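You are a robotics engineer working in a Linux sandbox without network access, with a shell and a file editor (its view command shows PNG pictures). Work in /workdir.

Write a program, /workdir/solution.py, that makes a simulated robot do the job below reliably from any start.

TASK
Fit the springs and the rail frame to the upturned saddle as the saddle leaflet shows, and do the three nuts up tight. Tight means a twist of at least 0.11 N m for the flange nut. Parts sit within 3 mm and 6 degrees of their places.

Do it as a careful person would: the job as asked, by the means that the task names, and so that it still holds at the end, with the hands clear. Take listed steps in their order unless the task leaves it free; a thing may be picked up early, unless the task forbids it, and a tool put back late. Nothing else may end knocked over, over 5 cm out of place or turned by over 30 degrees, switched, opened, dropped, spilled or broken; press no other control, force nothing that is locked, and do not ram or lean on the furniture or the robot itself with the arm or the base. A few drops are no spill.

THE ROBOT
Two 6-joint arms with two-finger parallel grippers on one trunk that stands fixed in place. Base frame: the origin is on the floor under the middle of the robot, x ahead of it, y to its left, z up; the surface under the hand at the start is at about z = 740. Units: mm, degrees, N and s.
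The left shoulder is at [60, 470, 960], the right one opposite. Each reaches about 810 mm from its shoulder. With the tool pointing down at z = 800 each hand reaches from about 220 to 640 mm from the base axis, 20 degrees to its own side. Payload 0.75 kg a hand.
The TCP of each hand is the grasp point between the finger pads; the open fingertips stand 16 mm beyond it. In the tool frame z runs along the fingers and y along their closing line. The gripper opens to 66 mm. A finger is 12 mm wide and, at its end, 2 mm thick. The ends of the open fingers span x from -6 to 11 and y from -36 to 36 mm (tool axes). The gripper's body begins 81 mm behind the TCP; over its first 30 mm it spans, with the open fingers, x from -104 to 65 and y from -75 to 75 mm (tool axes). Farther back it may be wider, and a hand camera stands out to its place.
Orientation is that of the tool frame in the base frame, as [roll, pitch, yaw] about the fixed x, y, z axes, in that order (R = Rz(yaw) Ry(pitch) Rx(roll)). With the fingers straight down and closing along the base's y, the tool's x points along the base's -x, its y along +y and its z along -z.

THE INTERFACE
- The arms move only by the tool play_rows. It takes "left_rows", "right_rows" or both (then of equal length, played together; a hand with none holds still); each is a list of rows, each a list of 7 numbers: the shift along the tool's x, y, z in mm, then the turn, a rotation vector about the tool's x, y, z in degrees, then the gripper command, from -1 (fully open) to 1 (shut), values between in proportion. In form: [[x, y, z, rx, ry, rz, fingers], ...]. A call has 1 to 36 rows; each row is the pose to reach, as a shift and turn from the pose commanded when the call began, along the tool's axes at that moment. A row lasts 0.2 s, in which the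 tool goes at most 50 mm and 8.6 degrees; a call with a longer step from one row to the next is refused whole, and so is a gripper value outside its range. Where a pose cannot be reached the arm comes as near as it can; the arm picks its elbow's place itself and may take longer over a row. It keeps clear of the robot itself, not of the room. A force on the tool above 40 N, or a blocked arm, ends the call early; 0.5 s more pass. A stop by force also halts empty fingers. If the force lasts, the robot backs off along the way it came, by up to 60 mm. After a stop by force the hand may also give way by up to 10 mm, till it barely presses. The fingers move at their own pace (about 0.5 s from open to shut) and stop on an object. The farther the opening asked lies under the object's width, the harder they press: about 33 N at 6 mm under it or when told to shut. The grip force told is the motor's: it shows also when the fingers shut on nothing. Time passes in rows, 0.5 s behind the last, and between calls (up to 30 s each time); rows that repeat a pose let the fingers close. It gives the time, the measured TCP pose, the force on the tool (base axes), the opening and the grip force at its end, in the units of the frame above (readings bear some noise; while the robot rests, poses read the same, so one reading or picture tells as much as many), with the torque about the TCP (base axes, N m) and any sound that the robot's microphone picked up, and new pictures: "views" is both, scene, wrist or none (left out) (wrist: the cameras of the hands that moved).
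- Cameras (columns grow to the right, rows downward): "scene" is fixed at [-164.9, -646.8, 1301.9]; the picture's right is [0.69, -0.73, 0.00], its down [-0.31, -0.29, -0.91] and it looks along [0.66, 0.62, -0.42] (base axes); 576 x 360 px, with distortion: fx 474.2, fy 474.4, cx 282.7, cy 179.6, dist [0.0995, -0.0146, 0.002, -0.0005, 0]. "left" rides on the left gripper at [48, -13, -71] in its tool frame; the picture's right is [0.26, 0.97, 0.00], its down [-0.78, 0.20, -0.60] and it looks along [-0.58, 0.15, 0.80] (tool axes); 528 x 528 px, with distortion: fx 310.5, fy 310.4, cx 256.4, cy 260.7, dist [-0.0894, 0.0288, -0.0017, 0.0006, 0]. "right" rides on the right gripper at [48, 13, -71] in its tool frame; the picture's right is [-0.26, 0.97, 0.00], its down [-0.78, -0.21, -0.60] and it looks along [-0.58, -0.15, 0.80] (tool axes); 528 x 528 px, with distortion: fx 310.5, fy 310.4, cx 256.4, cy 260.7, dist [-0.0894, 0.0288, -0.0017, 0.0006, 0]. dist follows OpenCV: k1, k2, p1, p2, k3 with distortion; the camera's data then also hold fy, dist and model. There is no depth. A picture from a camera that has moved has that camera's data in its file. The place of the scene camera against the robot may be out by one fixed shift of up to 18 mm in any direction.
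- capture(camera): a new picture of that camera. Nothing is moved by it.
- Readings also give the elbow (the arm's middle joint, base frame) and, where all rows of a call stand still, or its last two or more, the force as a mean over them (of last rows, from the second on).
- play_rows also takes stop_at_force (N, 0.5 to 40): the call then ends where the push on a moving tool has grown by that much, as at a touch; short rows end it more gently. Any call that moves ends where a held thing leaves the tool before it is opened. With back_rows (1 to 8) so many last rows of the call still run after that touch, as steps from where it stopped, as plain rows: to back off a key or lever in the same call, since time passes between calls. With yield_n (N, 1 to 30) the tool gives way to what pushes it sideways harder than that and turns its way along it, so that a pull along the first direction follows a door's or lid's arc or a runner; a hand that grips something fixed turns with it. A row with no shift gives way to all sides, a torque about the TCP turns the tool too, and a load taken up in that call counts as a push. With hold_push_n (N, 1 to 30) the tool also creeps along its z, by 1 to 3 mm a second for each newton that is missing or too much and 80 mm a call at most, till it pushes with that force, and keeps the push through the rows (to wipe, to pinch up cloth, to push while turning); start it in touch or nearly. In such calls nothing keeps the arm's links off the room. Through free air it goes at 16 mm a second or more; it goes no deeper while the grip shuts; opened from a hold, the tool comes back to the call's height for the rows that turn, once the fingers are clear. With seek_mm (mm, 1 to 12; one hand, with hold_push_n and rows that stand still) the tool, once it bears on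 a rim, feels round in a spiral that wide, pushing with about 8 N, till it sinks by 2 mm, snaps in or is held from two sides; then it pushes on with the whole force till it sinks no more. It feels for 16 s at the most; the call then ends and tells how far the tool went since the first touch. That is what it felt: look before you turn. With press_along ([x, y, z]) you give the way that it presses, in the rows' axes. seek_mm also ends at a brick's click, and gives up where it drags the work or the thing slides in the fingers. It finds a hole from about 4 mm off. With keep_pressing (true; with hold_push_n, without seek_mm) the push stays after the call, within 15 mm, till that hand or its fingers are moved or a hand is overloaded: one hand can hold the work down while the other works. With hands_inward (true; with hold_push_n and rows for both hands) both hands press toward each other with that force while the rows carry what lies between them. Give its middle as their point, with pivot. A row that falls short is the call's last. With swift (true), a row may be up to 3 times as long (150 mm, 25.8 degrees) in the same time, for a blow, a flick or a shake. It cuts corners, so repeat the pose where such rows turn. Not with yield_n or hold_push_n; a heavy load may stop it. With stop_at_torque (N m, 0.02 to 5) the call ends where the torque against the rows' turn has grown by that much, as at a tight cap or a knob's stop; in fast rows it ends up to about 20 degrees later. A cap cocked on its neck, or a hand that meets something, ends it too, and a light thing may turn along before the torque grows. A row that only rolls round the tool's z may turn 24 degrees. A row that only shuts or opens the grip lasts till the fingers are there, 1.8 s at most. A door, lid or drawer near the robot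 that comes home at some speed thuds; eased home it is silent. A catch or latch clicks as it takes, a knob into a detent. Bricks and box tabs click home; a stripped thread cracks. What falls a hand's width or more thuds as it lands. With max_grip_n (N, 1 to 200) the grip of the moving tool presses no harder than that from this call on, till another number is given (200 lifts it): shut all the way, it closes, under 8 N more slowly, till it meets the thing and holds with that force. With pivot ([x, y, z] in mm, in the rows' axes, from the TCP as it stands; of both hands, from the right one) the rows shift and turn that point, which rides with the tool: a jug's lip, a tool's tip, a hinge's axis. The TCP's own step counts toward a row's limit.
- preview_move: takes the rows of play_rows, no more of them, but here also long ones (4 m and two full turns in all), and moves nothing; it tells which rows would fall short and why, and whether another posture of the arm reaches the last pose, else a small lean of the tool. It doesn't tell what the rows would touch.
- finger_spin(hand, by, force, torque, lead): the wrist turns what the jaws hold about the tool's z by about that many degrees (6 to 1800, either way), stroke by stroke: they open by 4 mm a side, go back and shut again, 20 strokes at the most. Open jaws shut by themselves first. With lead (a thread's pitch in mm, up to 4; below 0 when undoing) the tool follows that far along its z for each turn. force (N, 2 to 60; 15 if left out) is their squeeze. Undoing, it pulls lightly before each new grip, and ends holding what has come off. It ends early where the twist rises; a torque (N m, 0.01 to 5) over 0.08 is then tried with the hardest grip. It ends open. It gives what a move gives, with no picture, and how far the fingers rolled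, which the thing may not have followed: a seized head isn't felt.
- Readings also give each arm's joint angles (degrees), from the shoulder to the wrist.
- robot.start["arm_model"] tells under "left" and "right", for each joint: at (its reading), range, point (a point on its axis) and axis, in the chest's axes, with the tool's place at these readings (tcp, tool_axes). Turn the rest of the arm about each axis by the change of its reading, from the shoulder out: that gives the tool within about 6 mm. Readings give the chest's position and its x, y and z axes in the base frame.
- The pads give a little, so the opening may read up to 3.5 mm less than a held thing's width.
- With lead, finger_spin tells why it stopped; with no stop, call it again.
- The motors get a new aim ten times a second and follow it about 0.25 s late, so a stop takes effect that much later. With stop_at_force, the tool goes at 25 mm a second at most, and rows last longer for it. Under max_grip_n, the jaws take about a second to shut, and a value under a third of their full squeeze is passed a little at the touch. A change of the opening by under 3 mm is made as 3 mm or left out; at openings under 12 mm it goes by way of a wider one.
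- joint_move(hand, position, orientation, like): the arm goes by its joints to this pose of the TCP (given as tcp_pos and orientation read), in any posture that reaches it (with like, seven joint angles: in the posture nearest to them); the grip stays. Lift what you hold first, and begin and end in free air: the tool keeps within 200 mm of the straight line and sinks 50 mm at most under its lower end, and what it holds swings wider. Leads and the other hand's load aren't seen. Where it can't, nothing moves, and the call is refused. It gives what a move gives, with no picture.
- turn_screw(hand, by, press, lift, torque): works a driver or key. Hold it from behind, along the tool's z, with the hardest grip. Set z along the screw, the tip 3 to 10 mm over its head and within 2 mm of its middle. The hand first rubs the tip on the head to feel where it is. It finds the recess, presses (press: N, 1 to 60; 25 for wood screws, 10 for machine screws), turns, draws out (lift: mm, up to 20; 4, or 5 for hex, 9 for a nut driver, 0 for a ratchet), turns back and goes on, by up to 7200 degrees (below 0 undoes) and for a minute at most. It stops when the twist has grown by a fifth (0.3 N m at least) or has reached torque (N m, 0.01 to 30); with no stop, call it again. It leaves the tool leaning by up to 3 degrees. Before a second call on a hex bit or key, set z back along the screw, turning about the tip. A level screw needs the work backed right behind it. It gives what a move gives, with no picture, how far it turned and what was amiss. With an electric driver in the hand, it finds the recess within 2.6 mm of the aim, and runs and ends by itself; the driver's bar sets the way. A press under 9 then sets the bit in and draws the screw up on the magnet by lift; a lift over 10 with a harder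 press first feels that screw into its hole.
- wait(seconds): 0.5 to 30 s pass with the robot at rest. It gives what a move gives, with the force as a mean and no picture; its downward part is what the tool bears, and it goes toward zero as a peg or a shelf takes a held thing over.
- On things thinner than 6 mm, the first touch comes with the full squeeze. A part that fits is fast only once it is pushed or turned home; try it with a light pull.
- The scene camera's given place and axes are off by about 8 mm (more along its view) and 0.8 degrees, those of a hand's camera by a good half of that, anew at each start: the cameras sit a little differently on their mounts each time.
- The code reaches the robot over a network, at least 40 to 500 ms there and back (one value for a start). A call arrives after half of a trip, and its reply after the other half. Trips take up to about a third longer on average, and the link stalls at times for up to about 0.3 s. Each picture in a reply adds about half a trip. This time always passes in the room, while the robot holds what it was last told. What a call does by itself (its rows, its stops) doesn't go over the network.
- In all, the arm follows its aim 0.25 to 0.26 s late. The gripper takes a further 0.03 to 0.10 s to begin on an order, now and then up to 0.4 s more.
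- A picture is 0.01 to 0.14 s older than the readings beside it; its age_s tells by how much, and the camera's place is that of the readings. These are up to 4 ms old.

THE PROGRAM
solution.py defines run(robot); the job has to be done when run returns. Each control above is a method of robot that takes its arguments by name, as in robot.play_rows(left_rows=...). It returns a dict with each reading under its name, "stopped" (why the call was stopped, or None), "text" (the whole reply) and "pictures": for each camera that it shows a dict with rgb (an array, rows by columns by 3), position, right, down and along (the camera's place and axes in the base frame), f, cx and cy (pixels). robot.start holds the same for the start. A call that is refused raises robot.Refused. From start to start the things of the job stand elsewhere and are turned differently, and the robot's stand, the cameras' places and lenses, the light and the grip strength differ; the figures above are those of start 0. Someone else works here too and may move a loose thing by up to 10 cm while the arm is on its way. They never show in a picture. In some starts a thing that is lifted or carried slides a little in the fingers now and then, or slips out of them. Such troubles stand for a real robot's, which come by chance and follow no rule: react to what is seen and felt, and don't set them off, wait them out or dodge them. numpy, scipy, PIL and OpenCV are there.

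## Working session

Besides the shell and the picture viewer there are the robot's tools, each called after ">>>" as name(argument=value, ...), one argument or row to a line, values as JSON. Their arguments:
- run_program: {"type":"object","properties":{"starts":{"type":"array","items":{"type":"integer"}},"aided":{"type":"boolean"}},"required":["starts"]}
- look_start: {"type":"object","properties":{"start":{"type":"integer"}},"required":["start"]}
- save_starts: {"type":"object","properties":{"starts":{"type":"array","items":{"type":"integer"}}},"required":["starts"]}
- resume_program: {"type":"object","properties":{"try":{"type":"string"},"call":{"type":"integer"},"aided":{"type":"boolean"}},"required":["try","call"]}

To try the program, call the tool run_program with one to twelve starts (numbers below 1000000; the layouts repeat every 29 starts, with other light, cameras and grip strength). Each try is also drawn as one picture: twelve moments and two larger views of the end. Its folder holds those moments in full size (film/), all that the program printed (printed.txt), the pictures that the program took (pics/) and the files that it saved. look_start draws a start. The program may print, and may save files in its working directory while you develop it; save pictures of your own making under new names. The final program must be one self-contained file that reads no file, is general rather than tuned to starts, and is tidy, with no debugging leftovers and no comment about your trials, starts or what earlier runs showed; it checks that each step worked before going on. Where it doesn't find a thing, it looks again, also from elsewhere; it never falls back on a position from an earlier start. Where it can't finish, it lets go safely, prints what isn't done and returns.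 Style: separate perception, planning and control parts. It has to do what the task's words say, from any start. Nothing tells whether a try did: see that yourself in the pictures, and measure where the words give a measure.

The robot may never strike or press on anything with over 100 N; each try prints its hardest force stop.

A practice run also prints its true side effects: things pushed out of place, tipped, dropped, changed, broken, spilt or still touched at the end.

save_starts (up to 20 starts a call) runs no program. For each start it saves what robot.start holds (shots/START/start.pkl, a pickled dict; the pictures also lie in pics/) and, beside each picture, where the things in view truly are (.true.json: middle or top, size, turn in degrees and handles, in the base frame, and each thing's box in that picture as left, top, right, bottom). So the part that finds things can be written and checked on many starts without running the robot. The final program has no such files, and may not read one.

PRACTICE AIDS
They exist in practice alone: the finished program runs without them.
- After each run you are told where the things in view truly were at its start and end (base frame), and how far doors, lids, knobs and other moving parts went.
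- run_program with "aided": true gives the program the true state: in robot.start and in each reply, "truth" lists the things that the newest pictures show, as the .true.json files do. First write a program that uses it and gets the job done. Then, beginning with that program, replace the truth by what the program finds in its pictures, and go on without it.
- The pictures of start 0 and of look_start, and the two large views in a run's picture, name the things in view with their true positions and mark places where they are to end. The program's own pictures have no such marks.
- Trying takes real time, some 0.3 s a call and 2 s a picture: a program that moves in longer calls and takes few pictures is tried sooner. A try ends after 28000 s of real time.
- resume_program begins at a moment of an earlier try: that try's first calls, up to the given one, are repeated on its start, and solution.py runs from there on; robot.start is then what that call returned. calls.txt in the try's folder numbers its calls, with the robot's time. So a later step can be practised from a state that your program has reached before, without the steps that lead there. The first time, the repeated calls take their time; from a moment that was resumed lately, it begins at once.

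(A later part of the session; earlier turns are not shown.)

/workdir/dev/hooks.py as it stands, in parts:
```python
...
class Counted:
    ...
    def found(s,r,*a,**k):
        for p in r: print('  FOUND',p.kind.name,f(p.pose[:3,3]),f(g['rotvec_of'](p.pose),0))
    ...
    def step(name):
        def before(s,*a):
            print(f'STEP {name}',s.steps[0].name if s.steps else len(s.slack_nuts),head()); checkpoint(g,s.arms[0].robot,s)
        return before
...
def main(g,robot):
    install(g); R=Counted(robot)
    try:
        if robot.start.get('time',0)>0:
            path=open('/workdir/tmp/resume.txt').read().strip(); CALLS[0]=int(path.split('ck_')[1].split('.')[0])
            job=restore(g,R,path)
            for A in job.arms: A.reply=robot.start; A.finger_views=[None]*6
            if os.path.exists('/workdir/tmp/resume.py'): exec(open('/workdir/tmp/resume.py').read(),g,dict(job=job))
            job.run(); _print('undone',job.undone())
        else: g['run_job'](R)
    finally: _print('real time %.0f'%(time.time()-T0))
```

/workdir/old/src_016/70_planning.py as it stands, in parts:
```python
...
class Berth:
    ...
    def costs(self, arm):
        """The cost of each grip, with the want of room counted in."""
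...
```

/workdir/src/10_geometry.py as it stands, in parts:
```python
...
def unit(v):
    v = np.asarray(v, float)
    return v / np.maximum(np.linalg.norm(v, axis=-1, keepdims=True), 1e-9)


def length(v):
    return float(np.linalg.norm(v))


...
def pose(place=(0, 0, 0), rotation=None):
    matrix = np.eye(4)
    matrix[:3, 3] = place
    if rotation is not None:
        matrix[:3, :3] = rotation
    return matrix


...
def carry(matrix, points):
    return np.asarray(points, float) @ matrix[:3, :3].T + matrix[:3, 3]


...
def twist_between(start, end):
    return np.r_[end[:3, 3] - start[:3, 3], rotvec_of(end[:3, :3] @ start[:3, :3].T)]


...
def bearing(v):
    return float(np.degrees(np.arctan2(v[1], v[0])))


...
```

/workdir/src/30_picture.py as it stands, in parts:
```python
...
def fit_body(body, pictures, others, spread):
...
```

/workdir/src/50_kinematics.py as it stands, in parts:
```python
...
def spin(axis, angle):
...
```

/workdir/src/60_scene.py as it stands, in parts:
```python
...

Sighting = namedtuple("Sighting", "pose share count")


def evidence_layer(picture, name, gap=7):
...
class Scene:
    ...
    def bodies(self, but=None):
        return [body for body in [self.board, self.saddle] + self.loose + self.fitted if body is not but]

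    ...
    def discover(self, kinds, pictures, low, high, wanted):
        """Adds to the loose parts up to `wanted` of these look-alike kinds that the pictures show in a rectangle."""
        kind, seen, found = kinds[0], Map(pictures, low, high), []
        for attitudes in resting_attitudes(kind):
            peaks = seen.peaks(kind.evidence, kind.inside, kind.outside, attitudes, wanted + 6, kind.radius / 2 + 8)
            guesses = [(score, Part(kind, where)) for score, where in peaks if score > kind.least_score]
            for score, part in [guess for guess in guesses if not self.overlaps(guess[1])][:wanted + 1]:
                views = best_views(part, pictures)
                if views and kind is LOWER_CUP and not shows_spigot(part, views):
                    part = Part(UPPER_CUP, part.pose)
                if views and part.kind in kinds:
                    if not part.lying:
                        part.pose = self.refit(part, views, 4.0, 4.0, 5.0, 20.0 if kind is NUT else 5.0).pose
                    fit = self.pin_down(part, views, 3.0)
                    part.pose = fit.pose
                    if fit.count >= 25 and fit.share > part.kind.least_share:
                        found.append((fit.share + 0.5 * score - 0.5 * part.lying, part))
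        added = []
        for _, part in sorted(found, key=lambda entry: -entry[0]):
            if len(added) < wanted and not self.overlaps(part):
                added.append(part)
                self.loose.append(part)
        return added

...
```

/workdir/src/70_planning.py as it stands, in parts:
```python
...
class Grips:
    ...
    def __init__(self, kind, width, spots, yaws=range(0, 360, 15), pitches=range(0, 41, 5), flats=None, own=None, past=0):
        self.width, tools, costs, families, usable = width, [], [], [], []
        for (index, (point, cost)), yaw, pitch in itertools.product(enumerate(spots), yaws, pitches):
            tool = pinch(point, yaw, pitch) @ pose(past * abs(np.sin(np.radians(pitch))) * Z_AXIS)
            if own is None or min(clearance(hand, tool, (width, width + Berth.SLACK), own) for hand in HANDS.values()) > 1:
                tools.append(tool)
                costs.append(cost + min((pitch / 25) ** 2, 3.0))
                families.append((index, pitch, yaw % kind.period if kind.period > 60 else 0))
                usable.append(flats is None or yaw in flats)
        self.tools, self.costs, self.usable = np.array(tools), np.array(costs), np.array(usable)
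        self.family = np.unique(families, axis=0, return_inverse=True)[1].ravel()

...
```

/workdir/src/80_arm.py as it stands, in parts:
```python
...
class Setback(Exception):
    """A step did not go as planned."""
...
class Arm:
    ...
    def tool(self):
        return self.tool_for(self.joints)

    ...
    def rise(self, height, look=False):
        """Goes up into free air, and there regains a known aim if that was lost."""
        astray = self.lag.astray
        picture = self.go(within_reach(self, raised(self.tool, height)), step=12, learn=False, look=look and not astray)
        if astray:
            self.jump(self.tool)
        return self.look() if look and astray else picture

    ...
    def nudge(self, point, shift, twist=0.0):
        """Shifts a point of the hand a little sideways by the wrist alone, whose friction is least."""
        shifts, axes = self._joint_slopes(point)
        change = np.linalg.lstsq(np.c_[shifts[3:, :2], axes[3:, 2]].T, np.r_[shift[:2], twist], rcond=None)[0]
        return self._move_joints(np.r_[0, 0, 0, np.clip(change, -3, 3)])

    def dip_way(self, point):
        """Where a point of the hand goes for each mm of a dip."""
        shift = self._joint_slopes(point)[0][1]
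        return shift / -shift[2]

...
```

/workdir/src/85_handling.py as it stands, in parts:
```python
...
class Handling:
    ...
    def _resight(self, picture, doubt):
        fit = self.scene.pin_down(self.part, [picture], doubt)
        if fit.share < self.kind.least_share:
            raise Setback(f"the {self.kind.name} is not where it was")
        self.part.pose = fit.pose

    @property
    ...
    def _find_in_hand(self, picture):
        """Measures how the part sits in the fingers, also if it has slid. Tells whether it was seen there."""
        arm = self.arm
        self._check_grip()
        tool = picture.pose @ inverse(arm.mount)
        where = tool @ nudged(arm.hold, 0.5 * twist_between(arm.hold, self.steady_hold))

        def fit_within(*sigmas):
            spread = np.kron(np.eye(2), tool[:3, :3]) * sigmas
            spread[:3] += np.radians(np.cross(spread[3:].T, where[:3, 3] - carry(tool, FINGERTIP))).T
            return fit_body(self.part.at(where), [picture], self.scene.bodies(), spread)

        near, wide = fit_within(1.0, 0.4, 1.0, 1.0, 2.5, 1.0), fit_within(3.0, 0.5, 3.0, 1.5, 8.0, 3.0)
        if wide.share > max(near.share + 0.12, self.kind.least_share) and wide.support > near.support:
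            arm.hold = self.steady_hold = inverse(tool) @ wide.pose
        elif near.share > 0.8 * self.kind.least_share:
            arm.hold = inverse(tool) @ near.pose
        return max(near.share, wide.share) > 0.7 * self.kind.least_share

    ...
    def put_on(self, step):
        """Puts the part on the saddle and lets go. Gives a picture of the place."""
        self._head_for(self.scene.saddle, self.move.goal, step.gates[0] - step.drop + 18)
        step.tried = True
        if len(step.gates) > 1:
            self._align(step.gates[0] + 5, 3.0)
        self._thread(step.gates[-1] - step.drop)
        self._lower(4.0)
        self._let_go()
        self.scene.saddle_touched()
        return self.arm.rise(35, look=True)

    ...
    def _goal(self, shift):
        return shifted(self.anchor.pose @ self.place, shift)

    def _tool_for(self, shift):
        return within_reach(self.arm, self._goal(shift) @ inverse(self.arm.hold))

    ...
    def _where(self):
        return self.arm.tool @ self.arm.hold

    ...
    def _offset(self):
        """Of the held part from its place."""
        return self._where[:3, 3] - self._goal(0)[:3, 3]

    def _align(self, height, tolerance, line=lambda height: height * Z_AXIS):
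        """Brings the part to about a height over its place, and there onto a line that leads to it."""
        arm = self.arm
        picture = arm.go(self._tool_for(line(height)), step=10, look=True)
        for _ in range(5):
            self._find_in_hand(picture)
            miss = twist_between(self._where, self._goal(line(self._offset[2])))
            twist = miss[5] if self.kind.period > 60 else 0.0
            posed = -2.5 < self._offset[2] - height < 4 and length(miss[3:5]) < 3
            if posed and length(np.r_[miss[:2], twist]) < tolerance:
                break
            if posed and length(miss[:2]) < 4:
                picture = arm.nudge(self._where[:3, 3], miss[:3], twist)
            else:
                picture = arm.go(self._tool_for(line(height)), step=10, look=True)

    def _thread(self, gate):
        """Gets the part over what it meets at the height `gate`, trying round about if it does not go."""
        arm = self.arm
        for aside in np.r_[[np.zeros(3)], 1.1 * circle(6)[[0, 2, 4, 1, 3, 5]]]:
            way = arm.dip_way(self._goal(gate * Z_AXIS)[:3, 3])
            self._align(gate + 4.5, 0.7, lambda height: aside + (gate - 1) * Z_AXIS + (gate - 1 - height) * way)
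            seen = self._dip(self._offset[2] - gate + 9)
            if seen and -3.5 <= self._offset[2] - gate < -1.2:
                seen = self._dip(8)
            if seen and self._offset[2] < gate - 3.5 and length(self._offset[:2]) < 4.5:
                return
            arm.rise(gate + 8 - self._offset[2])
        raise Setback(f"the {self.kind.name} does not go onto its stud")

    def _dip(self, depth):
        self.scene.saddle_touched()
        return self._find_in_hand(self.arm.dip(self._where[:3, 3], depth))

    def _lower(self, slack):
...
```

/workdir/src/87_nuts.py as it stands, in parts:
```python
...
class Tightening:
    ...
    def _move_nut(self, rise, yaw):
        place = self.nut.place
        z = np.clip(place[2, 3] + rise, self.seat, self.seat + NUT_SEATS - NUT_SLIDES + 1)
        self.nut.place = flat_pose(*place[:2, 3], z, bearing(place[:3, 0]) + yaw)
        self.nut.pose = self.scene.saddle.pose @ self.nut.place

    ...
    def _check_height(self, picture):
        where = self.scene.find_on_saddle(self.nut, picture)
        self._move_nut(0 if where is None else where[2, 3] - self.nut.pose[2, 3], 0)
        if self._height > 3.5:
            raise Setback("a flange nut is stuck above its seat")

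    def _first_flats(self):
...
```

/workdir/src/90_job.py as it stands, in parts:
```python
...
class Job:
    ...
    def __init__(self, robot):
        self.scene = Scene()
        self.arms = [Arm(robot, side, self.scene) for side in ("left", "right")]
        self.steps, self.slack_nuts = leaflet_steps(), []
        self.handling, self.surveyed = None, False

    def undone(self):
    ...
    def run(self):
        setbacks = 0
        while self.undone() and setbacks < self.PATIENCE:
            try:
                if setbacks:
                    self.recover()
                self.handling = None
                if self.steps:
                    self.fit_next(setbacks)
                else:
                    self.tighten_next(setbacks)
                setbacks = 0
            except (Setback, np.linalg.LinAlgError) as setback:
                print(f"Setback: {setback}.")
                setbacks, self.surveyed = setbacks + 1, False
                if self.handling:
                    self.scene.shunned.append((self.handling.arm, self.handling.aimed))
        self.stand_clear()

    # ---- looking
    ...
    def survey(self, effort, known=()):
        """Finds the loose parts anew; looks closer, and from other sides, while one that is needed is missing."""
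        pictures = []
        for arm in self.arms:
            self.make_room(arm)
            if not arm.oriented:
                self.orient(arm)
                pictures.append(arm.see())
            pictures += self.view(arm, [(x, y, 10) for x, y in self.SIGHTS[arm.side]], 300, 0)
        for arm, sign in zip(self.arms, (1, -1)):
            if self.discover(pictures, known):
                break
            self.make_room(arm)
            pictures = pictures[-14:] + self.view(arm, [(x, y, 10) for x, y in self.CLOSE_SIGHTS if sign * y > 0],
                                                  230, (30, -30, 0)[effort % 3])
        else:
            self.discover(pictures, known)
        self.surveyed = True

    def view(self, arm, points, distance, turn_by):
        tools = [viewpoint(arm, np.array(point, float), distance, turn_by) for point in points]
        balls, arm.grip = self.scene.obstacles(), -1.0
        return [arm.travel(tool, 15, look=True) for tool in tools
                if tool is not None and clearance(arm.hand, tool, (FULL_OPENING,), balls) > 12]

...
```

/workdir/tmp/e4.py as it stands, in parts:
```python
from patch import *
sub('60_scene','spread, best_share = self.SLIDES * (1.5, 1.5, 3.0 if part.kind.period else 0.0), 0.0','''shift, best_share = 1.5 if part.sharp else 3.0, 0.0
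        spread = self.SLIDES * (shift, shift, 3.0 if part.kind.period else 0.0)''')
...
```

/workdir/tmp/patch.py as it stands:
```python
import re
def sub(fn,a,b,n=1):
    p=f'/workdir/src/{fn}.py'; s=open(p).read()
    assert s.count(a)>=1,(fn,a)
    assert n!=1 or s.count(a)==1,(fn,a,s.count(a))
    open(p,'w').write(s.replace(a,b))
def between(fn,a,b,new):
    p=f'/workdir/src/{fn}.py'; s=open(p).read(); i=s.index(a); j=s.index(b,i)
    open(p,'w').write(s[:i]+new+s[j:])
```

```bash
cd /workdir && grep -h "fit(pin_down)\|^PLAN\|set_opening 0" runs/022_start{1,3,54,60,45,51,63,39}/trace.txt | awk '/^PLAN/{s=($3=="spring")} s' | cut -c1-140 | head -120; cat dev/t_disc3.py; cat dev/t_hold3.py
```

```text
PLAN lower spring cup right cost 0.7+1.8 pitch 25->25 yaw 60->30 from [-95.2 189.7 8.0] to [35.1 80.0 28.0]
    fit(pin_down) #15 share 0.69 n 123 d [0.6 0.6 -0.9 -0.0 -0.5 0.0] at [-94.6 190.3 7.1] tilt [-0.5 0.0]
    fit(pin_down) #16 share 0.64 n 136 d [0.4 0.3 -0.4 -0.1 0.1 -0.0] at [-94.7 190.1 7.6] tilt [0.1 0.1]
  set_opening 0 c18 t63 rt112 -> 40.8 gf 30.7
PLAN lower spring cup left cost 0.3+1.9 pitch 10->10 yaw -90->-30 from [-19.9 189.7 8.0] to [-84.9 80.7 28.0]
    fit(pin_down) #32 share 0.75 n 119 d [-0.0 0.4 0.4 -0.5 0.2 0.0] at [-19.9 190.1 8.4] tilt [0.2 0.5]
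    fit(pin_down) #33 share 0.75 n 120 d [-0.0 0.1 0.2 -0.4 0.3 -0.0] at [-19.9 190.1 8.2] tilt [0.3 0.4]
  set_opening 0 c36 t108 rt169 -> 40.8 gf 31.0
PLAN large spring left cost 1.1+0.8 pitch 30->30 yaw -30->-45 from [-172.7 16.3 -9.0] to [34.2 79.1 26.3]
    fit(pin_down) #51 share 0.63 n 161 d [2.6 0.9 -1.0 2.2 -0.8 0.0] at [-170.1 17.2 -10.0] tilt [-0.8 -2.2]
    fit(pin_down) #52 share 0.64 n 161 d [0.6 0.7 0.1 1.1 0.1 0.0] at [-170.9 16.3 -8.9] tilt [0.1 -1.1]
  set_opening 0 c55 t151 rt227 -> 38.0 gf 31.3
PLAN large spring left cost 0.1+0.2 pitch 10->10 yaw -30->-61 from [19.0 258.6 0.0] to [-85.2 79.8 26.3]
    fit(pin_down) #65 share 0.61 n 161 d [2.9 -0.8 -1.3 -0.5 -2.5 0.0] at [22.0 257.8 -1.3] tilt [-2.5 0.5]
    fit(pin_down) #66 share 0.57 n 161 d [1.5 -0.0 -0.7 -0.3 -1.3 -0.0] at [21.0 258.6 -0.7] tilt [-1.3 0.3]
  set_opening 0 c68 t182 rt274 -> 39.2 gf 30.9
PLAN upper spring cup left cost 1.3+1.1 pitch 25->25 yaw -90->-45 from [-20.2 329.9 4.0] to [33.7 79.6 80.2]
    fit(pin_down) #77 share 0.76 n 105 d [0.1 -0.1 -0.2 1.3 0.3 -0.0] at [-20.0 329.8 3.8] tilt [0.3 -1.3]
    fit(pin_down) #78 share 0.76 n 106 d [0.2 -0.5 -0.4 0.7 0.0 -0.0] at [-19.8 329.5 3.6] tilt [0.0 -0.7]
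  set_opening 0 c80 t212 rt312 -> 40.8 gf 31.3
PLAN upper spring cup left cost 0.7+0.1 pitch 10->10 yaw 15->-60 from [-95.4 329.8 4.0] to [-85.6 80.1 80.2]
    fit(pin_down) #89 share 0.79 n 104 d [0.0 0.1 -0.1 -0.2 0.5 0.0] at [-95.4 329.9 3.9] tilt [0.5 0.2]
    fit(pin_down) #90 share 0.77 n 104 d [0.2 0.1 -0.2 0.2 -0.2 -0.0] at [-95.3 330.0 3.8] tilt [-0.2 -0.2]
  set_opening 0 c92 t241 rt356 -> 39.6 gf 30.9
PLAN nose spring right cost 1.4+1.7 pitch 35->35 yaw 70->-10 from [-172.1 267.7 -9.0] to [-26.2 -89.7 22.7]
    fit(pin_down) #105 share 0.19 n 95 d [4.9 -4.7 -0.1 -0.5 -0.5 -0.0] at [-167.3 263.0 -9.1] tilt [-0.5 0.5]
PLAN nose spring right cost 1.0+1.3 pitch 30->30 yaw 90->-10 from [-178.4 238.2 -9.0] to [-26.2 -89.7 22.7]
    fit(pin_down) #117 share 0.69 n 95 d [0.8 -0.2 0.7 1.5 0.1 0.0] at [-177.6 238.0 -8.3] tilt [0.1 -1.5]
    fit(pin_down) #118 share 0.66 n 95 d [0.1 0.0 0.2 -0.0 -0.2 0.0] at [-177.4 238.2 -8.8] tilt [-0.2 0.0]
  set_opening 0 c121 t336 rt468 -> 22.4 gf 31.2
PLAN lower spring cup left cost 0.1+1.4 pitch 5->5 yaw -60->30 from [-20.0 190.0 8.0] to [35.0 80.0 28.0]
    fit(pin_down) #15 share 0.77 n 117 d [0.0 -0.1 -0.0 -0.9 -0.0 0.0] at [-20.0 189.9 8.0] tilt [-0.0 0.9]
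    fit(pin_down) #16 share 0.81 n 118 d [0.2 -0.2 -0.2 -0.4 -0.2 0.0] at [-19.9 189.8 7.8] tilt [-0.2 0.4]
  set_opening 0 c18 t67 rt114 -> 40.8 gf 26.0
PLAN lower spring cup left cost 0.0+1.5 pitch 0->0 yaw -30->-30 from [-94.9 189.8 8.0] to [-84.9 79.9 28.0]
    fit(pin_down) #30 share 0.86 n 112 d [0.2 -0.1 -0.6 -0.5 -1.1 0.0] at [-94.7 189.7 7.4] tilt [-1.1 0.5]
    fit(pin_down) #31 share 0.75 n 115 d [0.2 -0.0 -0.2 -0.3 -0.5 -0.0] at [-94.8 189.7 7.8] tilt [-0.5 0.3]
  set_opening 0 c33 t107 rt158 -> 40.8 gf 26.6
PLAN large spring left cost 0.1+0.9 pitch 12->10 yaw -29->-135 from [-161.9 390.5 -8.8] to [35.9 78.7 26.3]
    fit(pin_down) #43 share 0.63 n 115 d [-0.8 -0.5 -0.2 -0.0 0.3 0.0] at [-162.7 390.0 -9.0] tilt [-4.5 -6.7]
    fit(pin_down) #44 share 0.65 n 115 d [1.1 0.3 -0.4 0.1 -1.4 -0.0] at [-165.8 384.4 -9.4] tilt [-1.4 -0.1]
  set_opening 0 c46 t143 rt198 -> 39.2 gf 26.1
PLAN large spring left cost 0.0+0.0 pitch 0->0 yaw -15->-45 from [-20.1 260.7 -0.0] to [-84.2 79.3 26.3]
    fit(pin_down) #63 share 0.64 n 125 d [1.2 -0.1 -1.0 -0.4 -1.0 0.0] at [-18.8 260.6 -1.0] tilt [-1.0 0.4]
    fit(pin_down) #64 share 0.58 n 121 d [1.0 -0.2 -0.3 0.0 -1.0 -0.0] at [-19.1 260.8 -0.3] tilt [-1.0 -0.0]
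  set_opening 0 c66 t198 rt284 -> 37.6 gf 25.8
PLAN upper spring cup left cost 0.3+0.2 pitch 0->0 yaw -15->-45 from [-95.4 329.7 4.0] to [35.7 79.1 80.2]
    fit(pin_down) #76 share 0.86 n 98 d [0.6 -0.1 -1.2 -0.8 -1.5 0.0] at [-94.8 329.7 2.8] tilt [-1.5 0.8]
    fit(pin_down) #77 share 0.76 n 101 d [0.2 -0.1 -0.4 -0.3 0.9 0.0] at [-95.1 329.7 3.6] tilt [0.9 0.3]
  set_opening 0 c79 t233 rt335 -> 39.6 gf 25.9
PLAN upper spring cup left cost 0.0+0.0 pitch 0->0 yaw -15->-45 from [-20.1 329.8 4.0] to [-84.4 79.4 80.2]
    fit(pin_down) #90 share 0.85 n 97 d [0.6 -0.2 -1.5 -1.1 -2.0 -0.0] at [-19.5 329.7 2.5] tilt [-2.0 1.1]
    fit(pin_down) #91 share 0.66 n 101 d [0.3 -0.1 -0.6 -0.1 0.6 -0.0] at [-20.0 329.7 3.4] tilt [0.6 0.1]
  set_opening 0 c93 t268 rt388 -> 39.6 gf 26.1
PLAN nose spring left cost 1.7+2.5 pitch 30->60 yaw 3->0 from [-201.2 -34.1 2.8] to [-24.3 -90.9 22.7]
  set_opening 0 c109 t307 rt443 -> 22.8 gf 26.4
PLAN nose spring right cost 0.1+0.2 pitch 12->10 yaw 39->50 from [-104.1 -53.7 -9.6] to [-23.7 -90.8 22.7]
    fit(pin_down) #197 share 0.37 n 74 d [0.8 1.6 0.1 0.4 0.8 -0.0] at [-103.2 -52.1 -9.5] tilt [5.1 -5.1]
    fit(pin_down) #198 share 0.39 n 73 d [-1.3 -0.1 -0.3 0.5 0.2 -0.0] at [-104.6 -52.3 -9.8] tilt [5.3 -5.6]
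  set_opening 0 c202 t568 rt1089 -> 22.0 gf 26.7
PLAN nose spring right cost 9.8+2.1 pitch 22->14 yaw -164->148 from [50.6 -74.3 11.8] to [-90.7 -95.0 11.8]
  set_opening 0 c279 t848 rt1554 -> 22.0 gf 26.0
PLAN nose spring right cost 2.3+1.5 pitch 55->35 yaw -32->-51 from [-92.8 -96.8 11.8] to [-27.6 -95.8 22.7]
  set_opening 0 c291 t882 rt1587 -> 22.8 gf 26.0
PLAN lower spring cup right cost 0.2+1.1 pitch 15->15 yaw 60->30 from [-95.0 189.7 8.0] to [35.0 80.2 28.0]
    fit(pin_down) #15 share 0.73 n 121 d [0.4 0.6 -1.0 0.5 -0.5 0.0] at [-94.6 190.2 7.0] tilt [-0.5 -0.5]
    fit(pin_down) #16 share 0.60 n 125 d [0.2 0.1 -0.2 -0.1 -0.1 0.0] at [-94.8 189.9 7.8] tilt [-0.1 0.1]
  set_opening 0 c19 t73 rt116 -> 41.0 gf 24.1
PLAN lower spring cup left cost 0.3+2.7 pitch 20->20 yaw -45->-30 from [-19.9 190.0 8.0] to [-84.8 79.2 28.0]
    fit(pin_down) #33 share 0.75 n 121 d [-0.2 0.1 0.5 -0.3 0.0 0.0] at [-20.2 190.1 8.5] tilt [0.0 0.3]
    fit(pin_down) #34 share 0.71 n 133 d [-0.1 0.1 0.2 -0.2 0.0 0.0] at [-20.1 190.0 8.2] tilt [0.0 0.2]
  set_opening 0 c36 t123 rt168 -> 39.8 gf 24.3
PLAN large spring left cost 1.7+1.9 pitch 40->40 yaw -60->-60 from [135.4 335.7 0.0] to [34.1 79.5 26.3]
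    fit(pin_down) #45 share 0.66 n 131 d [-1.0 0.8 -1.1 2.6 2.1 0.0] at [134.4 336.5 -1.1] tilt [2.1 -2.6]
    fit(pin_down) #46 share 0.46 n 161 d [-0.4 -1.0 -0.3 -0.6 0.7 0.0] at [134.2 335.8 -0.3] tilt [0.7 0.6]
  set_opening 0 c48 t159 rt211 -> 39.3 gf 23.5
PLAN large spring left cost 3.9+2.5 pitch 45->45 yaw -45->-91 from [133.1 131.5 0.0] to [-84.9 80.5 26.3]
    fit(pin_down) #82 share 0.72 n 116 d [0.4 -1.5 -0.2 0.2 0.0 0.0] at [133.5 130.0 -0.2] tilt [0.0 -0.2]
    fit(pin_down) #83 share 0.62 n 141 d [0.1 -0.4 -0.0 0.6 0.5 0.0] at [133.5 129.5 -0.0] tilt [0.5 -0.6]
  set_opening 0 c85 t261 rt391 -> 38.0 gf 24.3
PLAN upper spring cup left cost 2.4+1.5 pitch 40->40 yaw -90->-45 from [-20.1 330.0 4.0] to [34.7 79.6 80.2]
    fit(pin_down) #99 share 0.73 n 106 d [0.4 -1.3 -1.0 0.6 0.2 -0.0] at [-19.7 328.7 3.0] tilt [0.2 -0.6]
    fit(pin_down) #100 share 0.74 n 118 d [-0.0 0.1 0.2 -0.2 0.1 0.0] at [-19.7 328.8 3.1] tilt [0.3 -0.4]
  set_opening 0 c102 t307 rt473 -> 41.0 gf 24.2
PLAN upper spring cup left cost 1.0+0.4 pitch 20->20 yaw -90->-60 from [-95.1 329.9 4.0] to [-85.5 81.2 80.2]
    fit(pin_down) #113 share 0.72 n 105 d [0.0 0.5 0.6 1.4 0.9 0.0] at [-95.1 330.4 4.6] tilt [0.9 -1.4]
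    fit(pin_down) #114 share 0.70 n 105 d [-0.1 -0.1 -0.1 0.5 -0.5 0.0] at [-95.0 329.6 3.9] tilt [-0.5 -0.5]
  set_opening 0 c116 t345 rt542 -> 41.0 gf 23.9
PLAN nose spring left cost 0.1+0.0 pitch 0->0 yaw -50->-70 from [-187.5 388.7 -9.0] to [-132.0 136.0 0.0]
    fit(pin_down) #125 share 0.38 n 95 d [-1.4 -2.7 0.5 0.2 -2.0 0.0] at [-188.8 386.0 -8.5] tilt [-2.0 -0.2]
    fit(pin_down) #126 share 0.34 n 95 d [0.8 0.2 0.3 1.6 0.4 0.0] at [-188.6 385.7 -8.7] tilt [0.4 -1.6]
  set_opening 0 c128 t388 rt617 -> 0.0 gf 18.8
PLAN nose spring left cost 0.0+0.0 pitch 0->0 yaw -30->-70 from [-175.0 373.7 -9.0] to [-132.0 136.0 0.0]
    fit(pin_down) #141 share 0.25 n 95 d [4.5 -1.8 -0.0 -1.7 -2.1 0.0] at [-170.5 371.9 -9.0] tilt [-2.1 1.7]
PLAN nose spring left cost 1.5+2.3 pitch 36->55 yaw -41->-30 from [-194.7 394.8 2.8] to [-132.0 -17.0 0.0]
  set_opening 0 c158 t512 rt752 -> 22.4 gf 24.3
PLAN nose spring left cost 0.1+0.0 pitch 4->0 yaw -50->-70 from [-185.4 340.8 -2.9] to [-132.0 136.0 0.0]
    fit(pin_down) #174 share 0.81 n 95 d [-0.9 1.6 -0.5 2.2 -0.4 0.0] at [-186.2 342.4 -3.5] tilt [-1.4 1.8]
    fit(pin_down) #175 share 0.72 n 95 d [0.1 -0.3 -0.2 -0.5 -0.6 0.0] at [-185.2 341.9 -9.2] tilt [-0.6 0.5]
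  set_opening 0 c178 t587 rt832 -> 22.6 gf 23.9
    fit(pin_down) #185 share 0.72 n 95 d [1.4 -0.8 -0.2 -0.4 -1.1 0.0] at [-131.4 135.4 0.6] tilt [-1.4 0.5]
PLAN nose spring right cost 0.1+0.0 pitch 0->0 yaw 100->30 from [-132.0 135.6 -0.0] to [-27.4 -89.0 22.7]
    fit(pin_down) #187 share 0.80 n 95 d [-0.7 1.0 0.4 0.5 -0.2 -0.0] at [-132.7 136.5 0.4] tilt [-0.2 -0.5]
    fit(pin_down) #188 share 0.72 n 95 d [-0.2 -0.1 0.0 0.3 0.4 -0.0] at [-132.9 136.4 0.0] tilt [0.4 -0.3]
  set_opening 0 c190 t627 rt875 -> 22.8 gf 24.1
PLAN lower spring cup right cost 2.6+1.7 pitch 25->25 yaw 45->30 from [-95.1 189.7 8.0] to [34.9 80.1 28.0]
    fit(pin_down) #15 share 0.70 n 123 d [0.5 0.4 -0.8 0.1 -0.1 -0.0] at [-94.5 190.0 7.2] tilt [-0.1 -0.1]
    fit(pin_down) #16 share 0.70 n 139 d [0.2 0.1 -0.2 0.1 -0.2 0.0] at [-94.8 189.8 7.8] tilt [-0.2 -0.1]
  set_opening 0 c18 t64 rt118 -> 39.7 gf 28.2
PLAN lower spring cup left cost 0.2+1.9 pitch 10->10 yaw -75->-30 from [-20.0 189.7 8.0] to [-84.0 80.6 28.0]
    fit(pin_down) #31 share 0.73 n 118 d [0.1 0.0 -0.2 -0.6 -0.3 -0.0] at [-19.9 189.8 7.8] tilt [-0.3 0.6]
    fit(pin_down) #32 share 0.75 n 120 d [-0.0 0.1 0.1 -0.2 -0.1 -0.0] at [-20.0 189.9 8.1] tilt [-0.1 0.2]
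  set_opening 0 c34 t106 rt173 -> 39.7 gf 28.3
PLAN large spring right cost 0.6+0.8 pitch 25->25 yaw 45->45 from [-169.6 157.2 -9.0] to [35.1 79.8 26.3]
    fit(pin_down) #45 share 0.61 n 161 d [0.7 3.3 -1.4 1.6 1.2 0.0] at [-168.9 160.5 -10.4] tilt [1.2 -1.6]
    fit(pin_down) #46 share 0.62 n 159 d [0.3 -0.2 -0.1 -1.0 1.5 -0.0] at [-168.9 159.2 -9.1] tilt [1.5 1.0]
  set_opening 0 c48 t145 rt221 -> 38.8 gf 28.0
PLAN large spring left cost 0.2+0.2 pitch 15->15 yaw -30->-60 from [-19.7 260.8 0.0] to [-84.8 80.1 26.3]
    fit(pin_down) #62 share 0.66 n 161 d [1.5 0.1 -1.0 0.6 -1.1 0.0] at [-18.2 260.9 -1.0] tilt [-1.1 -0.6]
    fit(pin_down) #63 share 0.63 n 161 d [1.0 -0.1 -0.0 0.8 -0.8 -0.0] at [-18.5 260.5 -0.0] tilt [-0.8 -0.8]
from off import *
pd=Scene.pin_down
def pin(s,part,views,d):
    ft=pd(s,part,views,d)
    if not part.sharp:
        c=carry(ft.pose,(0,0,part.kind.height/2)); n,t,yaw,tilt=min(T,key=lambda t:length(t[1]-c))
        e=s.refit(Part(part.kind,ft.pose),views,1,1,1,1)
        print(f"   {part.kind.name[:5]} {'lying' if part.lying else 'up   '} share {ft.share:.2f} edge {e.share:.2f} views {len(views)} | {n[:10]} {tilt} err {f(c-t,0)}")
    return ft
Scene.pin_down=pin
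for r in sys.argv[1:]:
    L=getlog(r); k=int(r.split('_')[1]); sees=[e for e in L if e['kind']=='see']
    qs=[mkpic(e) for e in sees if not e['parts']]; T=truth(k); print(r)
    S=mkscene(qs[-1].e)
    for kinds,n in zip(Job.LOOKS,(1,2,4,1,1,3)): S.discover(kinds,qs,Scene.LOW,Scene.HIGH,n)
from t_hold2 import *
import t_hold2
t_hold2.NM.clear(); t_hold2.NM.update({'flange nut':'flange nut'} if sys.argv[1]=='nut' else {'lower spring cup':'spring cup','upper spring cup':'spring cup'})
for d in sorted(glob.glob(f'/workdir/runs/022*')+glob.glob(f'/workdir/runs/020*')):
    run=d.split('/')[-1].replace('start','')
    for g in grasps(run):
        use=[(a,b) for a,b in zip(g[1:],g[2:]) if a['true'] is not None][:5]
        if not use: continue
        A=np.array([err(a,g[0]['hold']) for a,b in use]); B=np.array([err(a,b['hold']) for a,b in use]); a=np.median(A,0); b=np.median(B,0)
        if max(abs(a[1]+.5*0),abs(b[1]))>1.4 or len(sys.argv)>2: print(f"{run:7} c{g[0]['call']:<3} p{a[4]:2.0f} n{len(g)} pred {a[0]:4.1f} {a[1]:4.1f} t{a[2]:.0f} | fit {b[0]:4.1f} {b[1]:4.1f} t{b[2]:.0f} | true t{a[3]:.0f}  predz {f(A[:,1],0)} fitz {f(B[:,1],0)}")
        ALL=globals().setdefault('ALL',[]); ALL.append(np.r_[a[:2],b[:2]])
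print(len(ALL),'median',f(np.median(ALL,0)),'mad',f(1.48*np.median(np.abs(ALL-np.median(ALL,0)),0)))
```

```bash
cd /workdir && cat > tmp/p1.py <<'EOF'
import sys; sys.path.insert(0,'/workdir/tmp')
from patch import *
# springs in hand
between('85_handling','        def fit_within(*sigmas):','        if wide.share > max','''        def fit_within(*sigmas, sinking=0.0):
            spread = np.kron(np.eye(2), tool[:3, :3]) * sigmas
            spread[:3] += np.radians(np.cross(spread[3:].T, where[:3, 3] - carry(tool, FINGERTIP))).T
            return fit_body(self.part.at(where), [picture], self.scene.bodies(), np.c_[spread, sinking * np.eye(6)[2]])

        if self.part.sharp:
            near, wide = fit_within(1.0, 0.4, 1.0, 1.0, 2.5, 1.0), fit_within(3.0, 0.5, 3.0, 1.5, 8.0, 3.0)
        else:
            near, wide = (fit_within(0.3, 0.4, 0.3, 0.8, 0.3, 0.3, sinking=depth) for depth in (0.0, 3.0))
''')
sub('85_handling','''        if len(step.gates) > 1:
            self._align(step.gates[0] + 5, 3.0)
        self._thread(step.gates[-1] - step.drop)
''','''        for gate in step.gates:
            self._thread(gate - step.drop)
''')
between('85_handling','    def _align(self','    def _dip(self','''    def _align(self, height, tolerance, line=lambda height: height * Z_AXIS):
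        """Brings the part to about a height over its place, and there onto a line that leads to it."""
        arm = self.arm
        picture = arm.go(self._tool_for(line(height)), step=10, look=True)
        for tries_left in range(5, -1, -1):
            self._find_in_hand(picture)
            miss = twist_between(self._where, self._goal(line(self._offset[2])))
            twist = miss[5] if self.kind.period > 60 else 0.0
            posed = -2.5 < self._offset[2] - height < 4 and length(miss[3:5]) < 3
            if (posed and length(np.r_[miss[:2], twist]) < tolerance) or not tries_left:
                break
            if posed and length(miss[:2]) < 4:
                picture = arm.nudge(self._where[:3, 3], miss[:3], twist)
            else:
                picture = arm.go(self._tool_for(line(height)), step=10, look=True)
        if length(miss[:2]) > tolerance + 3:
            raise Setback(f"the {self.kind.name} cannot be brought over its place")

    def _thread(self, gate):
        """Gets the part over what it meets at the height `gate`, trying round about if it does not go."""
        arm, ahead = self.arm, bearing(-self.arm.tool[:3, 0])
        tolerance, search, passed, play = (0.7, 1.1, 3.5, 4.5) if self.part.sharp else (1.2, 2.2, 2.3, 7.0)
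        for aside in [np.zeros(3)] + [search * spin(2, ahead + angle)[:, 0] for angle in (0, 180, 60, 240, 120, 300)]:
            way = arm.dip_way(self._goal(gate * Z_AXIS)[:3, 3])
            self._align(gate + 4.5, tolerance, lambda height: aside + (gate - 1) * Z_AXIS + (gate - 1 - height) * way)
            seen = self._dip(self._offset[2] - gate + 9)
            if seen and -passed <= self._offset[2] - gate < -1.2:
                seen = self._dip(8)
            if seen and self._offset[2] < gate - passed and length(self._offset[:2]) < play:
                return
            arm.rise(gate + 8 - self._offset[2])
        raise Setback(f"the {self.kind.name} does not go onto its stud")

''')
sub('85_handling','''        if fit.share < self.kind.least_share:
            raise Setback(f"the {self.kind.name} is not where it was")
        self.part.pose = fit.pose
''','''        standing_spring = not self.part.sharp and not self.part.lying
        if fit.share < (STANDING_SPRING_SHARE if standing_spring else self.kind.least_share):
            raise Setback(f"the {self.kind.name} is not where it was")
        if self.part.sharp or standing_spring or unit(fit.pose[:3, 3] - picture.eye)[2] < -0.75:
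            self.part.pose = fit.pose
''')
sub('60_scene','''Sighting = namedtuple("Sighting", "pose share count")
''','''Sighting = namedtuple("Sighting", "pose share count")
STANDING_SPRING_SHARE = 0.43    # of its outline; a spring on its side can pass for a standing one up to this
''')
sub('60_scene','''                        found.append((fit.share + 0.5 * score - 0.5 * part.lying, part))
''','''                        share = min(fit.share, STANDING_SPRING_SHARE + 0.02) if part.lying else fit.share
                        found.append((share + (0.5 if part.sharp else 0.1) * score, part))
''')
sub('70_planning','''                costs.append(cost + min((pitch / 25) ** 2, 3.0))
''','''                costs.append(cost + min((pitch / 25) ** 2, 3.0) + (2.5 if past and pitch < -5 else 0.0))
''')
# tightening
sub('87_nuts','''        self._move_nut(0 if where is None else where[2, 3] - self.nut.pose[2, 3], 0)
        if self._height > 3.5:
            raise Setback("a flange nut is stuck above its seat")
''','''        if where is not None and where[2, 3] - self.scene.saddle.pose[2, 3] - self.seat > 5.5:
            self._move_nut(where[2, 3] - self.nut.pose[2, 3] - 1.5, 0)
            raise Setback("a flange nut is stuck above its seat")
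''')
# close views of the troubled spot
sub('90_job','''        self.handling, self.surveyed = None, False
''','''        self.handling, self.surveyed, self.trouble = None, False, None
''')
sub('90_job','''                    self.scene.shunned.append((self.handling.arm, self.handling.aimed))
''','''                    self.scene.shunned.append((self.handling.arm, self.handling.aimed))
                    self.trouble = self.handling.arm, carry(self.handling.aimed, FINGERTIP) * (1, 1, 0)
''')
sub('90_job','''            pictures += self.view(arm, [(x, y, 10) for x, y in self.SIGHTS[arm.side]], 300, 0)
''','''            pictures += self.view(arm, [(x, y, 10) for x, y in self.SIGHTS[arm.side]], 300, 0)
            if effort and self.trouble and self.trouble[0] is arm:
                pictures += [picture for turn_by in (-35, 35) for picture in self.view(arm, [self.trouble[1]], 210, turn_by)]
''')
EOF
python3 tmp/p1.py && python3 dev/t_disc3.py 022_54 022_3 2>&1 | tail -40
```

```text
022_54
   large up    share 0.68 edge 0.68 views 3 | large coil 0 err [-0 2 0]
   large up    share 0.54 edge 0.60 views 3 | large coil 0 err [1 0 0]
   large up    share 0.20 edge 0.21 views 1 | small nose 90 err [9 6 23]
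   large lying share 0.56 edge 0.26 views 3 | large coil 0 err [10 4 -10]
   large lying share 0.47 edge 0.28 views 3 | large coil 0 err [10 -4 -10]
   large lying share 0.56 edge 0.27 views 3 | large coil 0 err [9 4 -10]
   nose  up    share 0.37 edge 0.38 views 1 | small nose 90 err [-5 7 9]
   nose  up    share 0.31 edge 0.32 views 1 | small nose 90 err [5 -6 9]
   nose  lying share 0.59 edge 0.46 views 1 | small nose 90 err [0 1 1]
   nose  lying share 0.59 edge 0.44 views 1 | small nose 90 err [0 1 1]
022_3
   large up    share 0.52 edge 0.53 views 1 | large coil 0 err [5 -4 4]
   large up    share 0.62 edge 0.63 views 3 | large coil 0 err [-0 1 0]
   large up    share 0.14 edge 0.14 views 2 | small nose 90 err [-1 -3 19]
   large lying share 0.23 edge 0.09 views 1 | large coil 0 err [5 7 -10]
   large lying share 0.23 edge 0.09 views 1 | large coil 0 err [5 7 -10]
   nose  up    share 0.22 edge 0.22 views 2 | small nose 90 err [-9 3 9]
   nose  up    share 0.21 edge 0.22 views 2 | small nose 90 err [11 9 9]
   nose  lying share 0.53 edge 0.23 views 2 | small nose 90 err [-2 -0 1]
   nose  lying share 0.53 edge 0.19 views 2 | small nose 90 err [-2 -0 1]
```

```bash
cd /workdir && ls runs | tr '\n' ' '; grep -h "TEXT" runs/0{1,2}*/trace.txt 2>/dev/null | sed -E 's/^ *c[0-9]+ TEXT \{[^}]*\}//' | sed -E 's/[0-9.]+/N/g' | cut -c1-160 | sort | uniq -c | sort -rn | head -20
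```

```text
003_start9 004_start0 005_start0 006_start11 007_start0 007_start16 007_start3 007_start7 008_start0 009_start0 010_start0 011_start0 011_start9 012_start0 012_start9 013_start0 013_start9 014_start9 015_start9 016_start9 017_start5 018_start0 019_start0 020_start0 020_start1 020_start14 020_start21 020_start3 020_start7 021_start3 022_start1 022_start3 022_start39 022_start45 022_start51 022_start54 022_start60 022_start63      35  stopped in row N (right hand): the torque grew by the amount asked; the commanded pose is now the measured one |  []
     15    TEXT {'views': 'wrist', 'swift': True} None | 
     14  stopped in row N (left hand): the torque grew by the amount asked; the commanded pose is now the measured one |  []
     11    TEXT {'swift': True, 'stop_at_torque': N} None | 
      5    TEXT {'swift': True, 'stop_at_torque': N} stopped in row N (right hand): the torque grew by the amount asked; the commanded pose is now the measured one | 
      5    TEXT {'swift': False, 'stop_at_torque': N} stopped in row N (right hand): the held thing left the tool; the commanded pose is now the measured one | 
      4  stopped in row N (right hand): the held thing left the tool; the commanded pose is now the measured one |  []
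      3  stopped in row N (left hand): it sank and bears again, or is held from two sides; the commanded pose is now the measured one |  []
      3    TEXT {'hold_push_n': N, 'seek_mm': N, 'press_along': [N, N, N], 'views': 'wrist'} stopped in row N (left hand): it sank and bears again, or is held from two 
      2  stopped in row N (left hand): the held thing left the tool; the commanded pose is now the measured one |  []
      2  None |  []
      1    TEXT {} stopped in row N (right hand): the held thing left the tool; the commanded pose is now the measured one | 
      1    TEXT {} None | 
      1    TEXT {'views': 'wrist'} stopped in row N (left hand): the held thing left the tool; the commanded pose is now the measured one | 
      1    TEXT {'swift': True, 'stop_at_torque': N} stopped in row N (right hand): the held thing left the tool; the commanded pose is now the measured one | 
      1    TEXT {'swift': False, 'stop_at_torque': N} None | 
      1    TEXT {'hold_push_n': N, 'seek_mm': N, 'press_along': [N, N, N], 'views': 'wrist'} None | 
```

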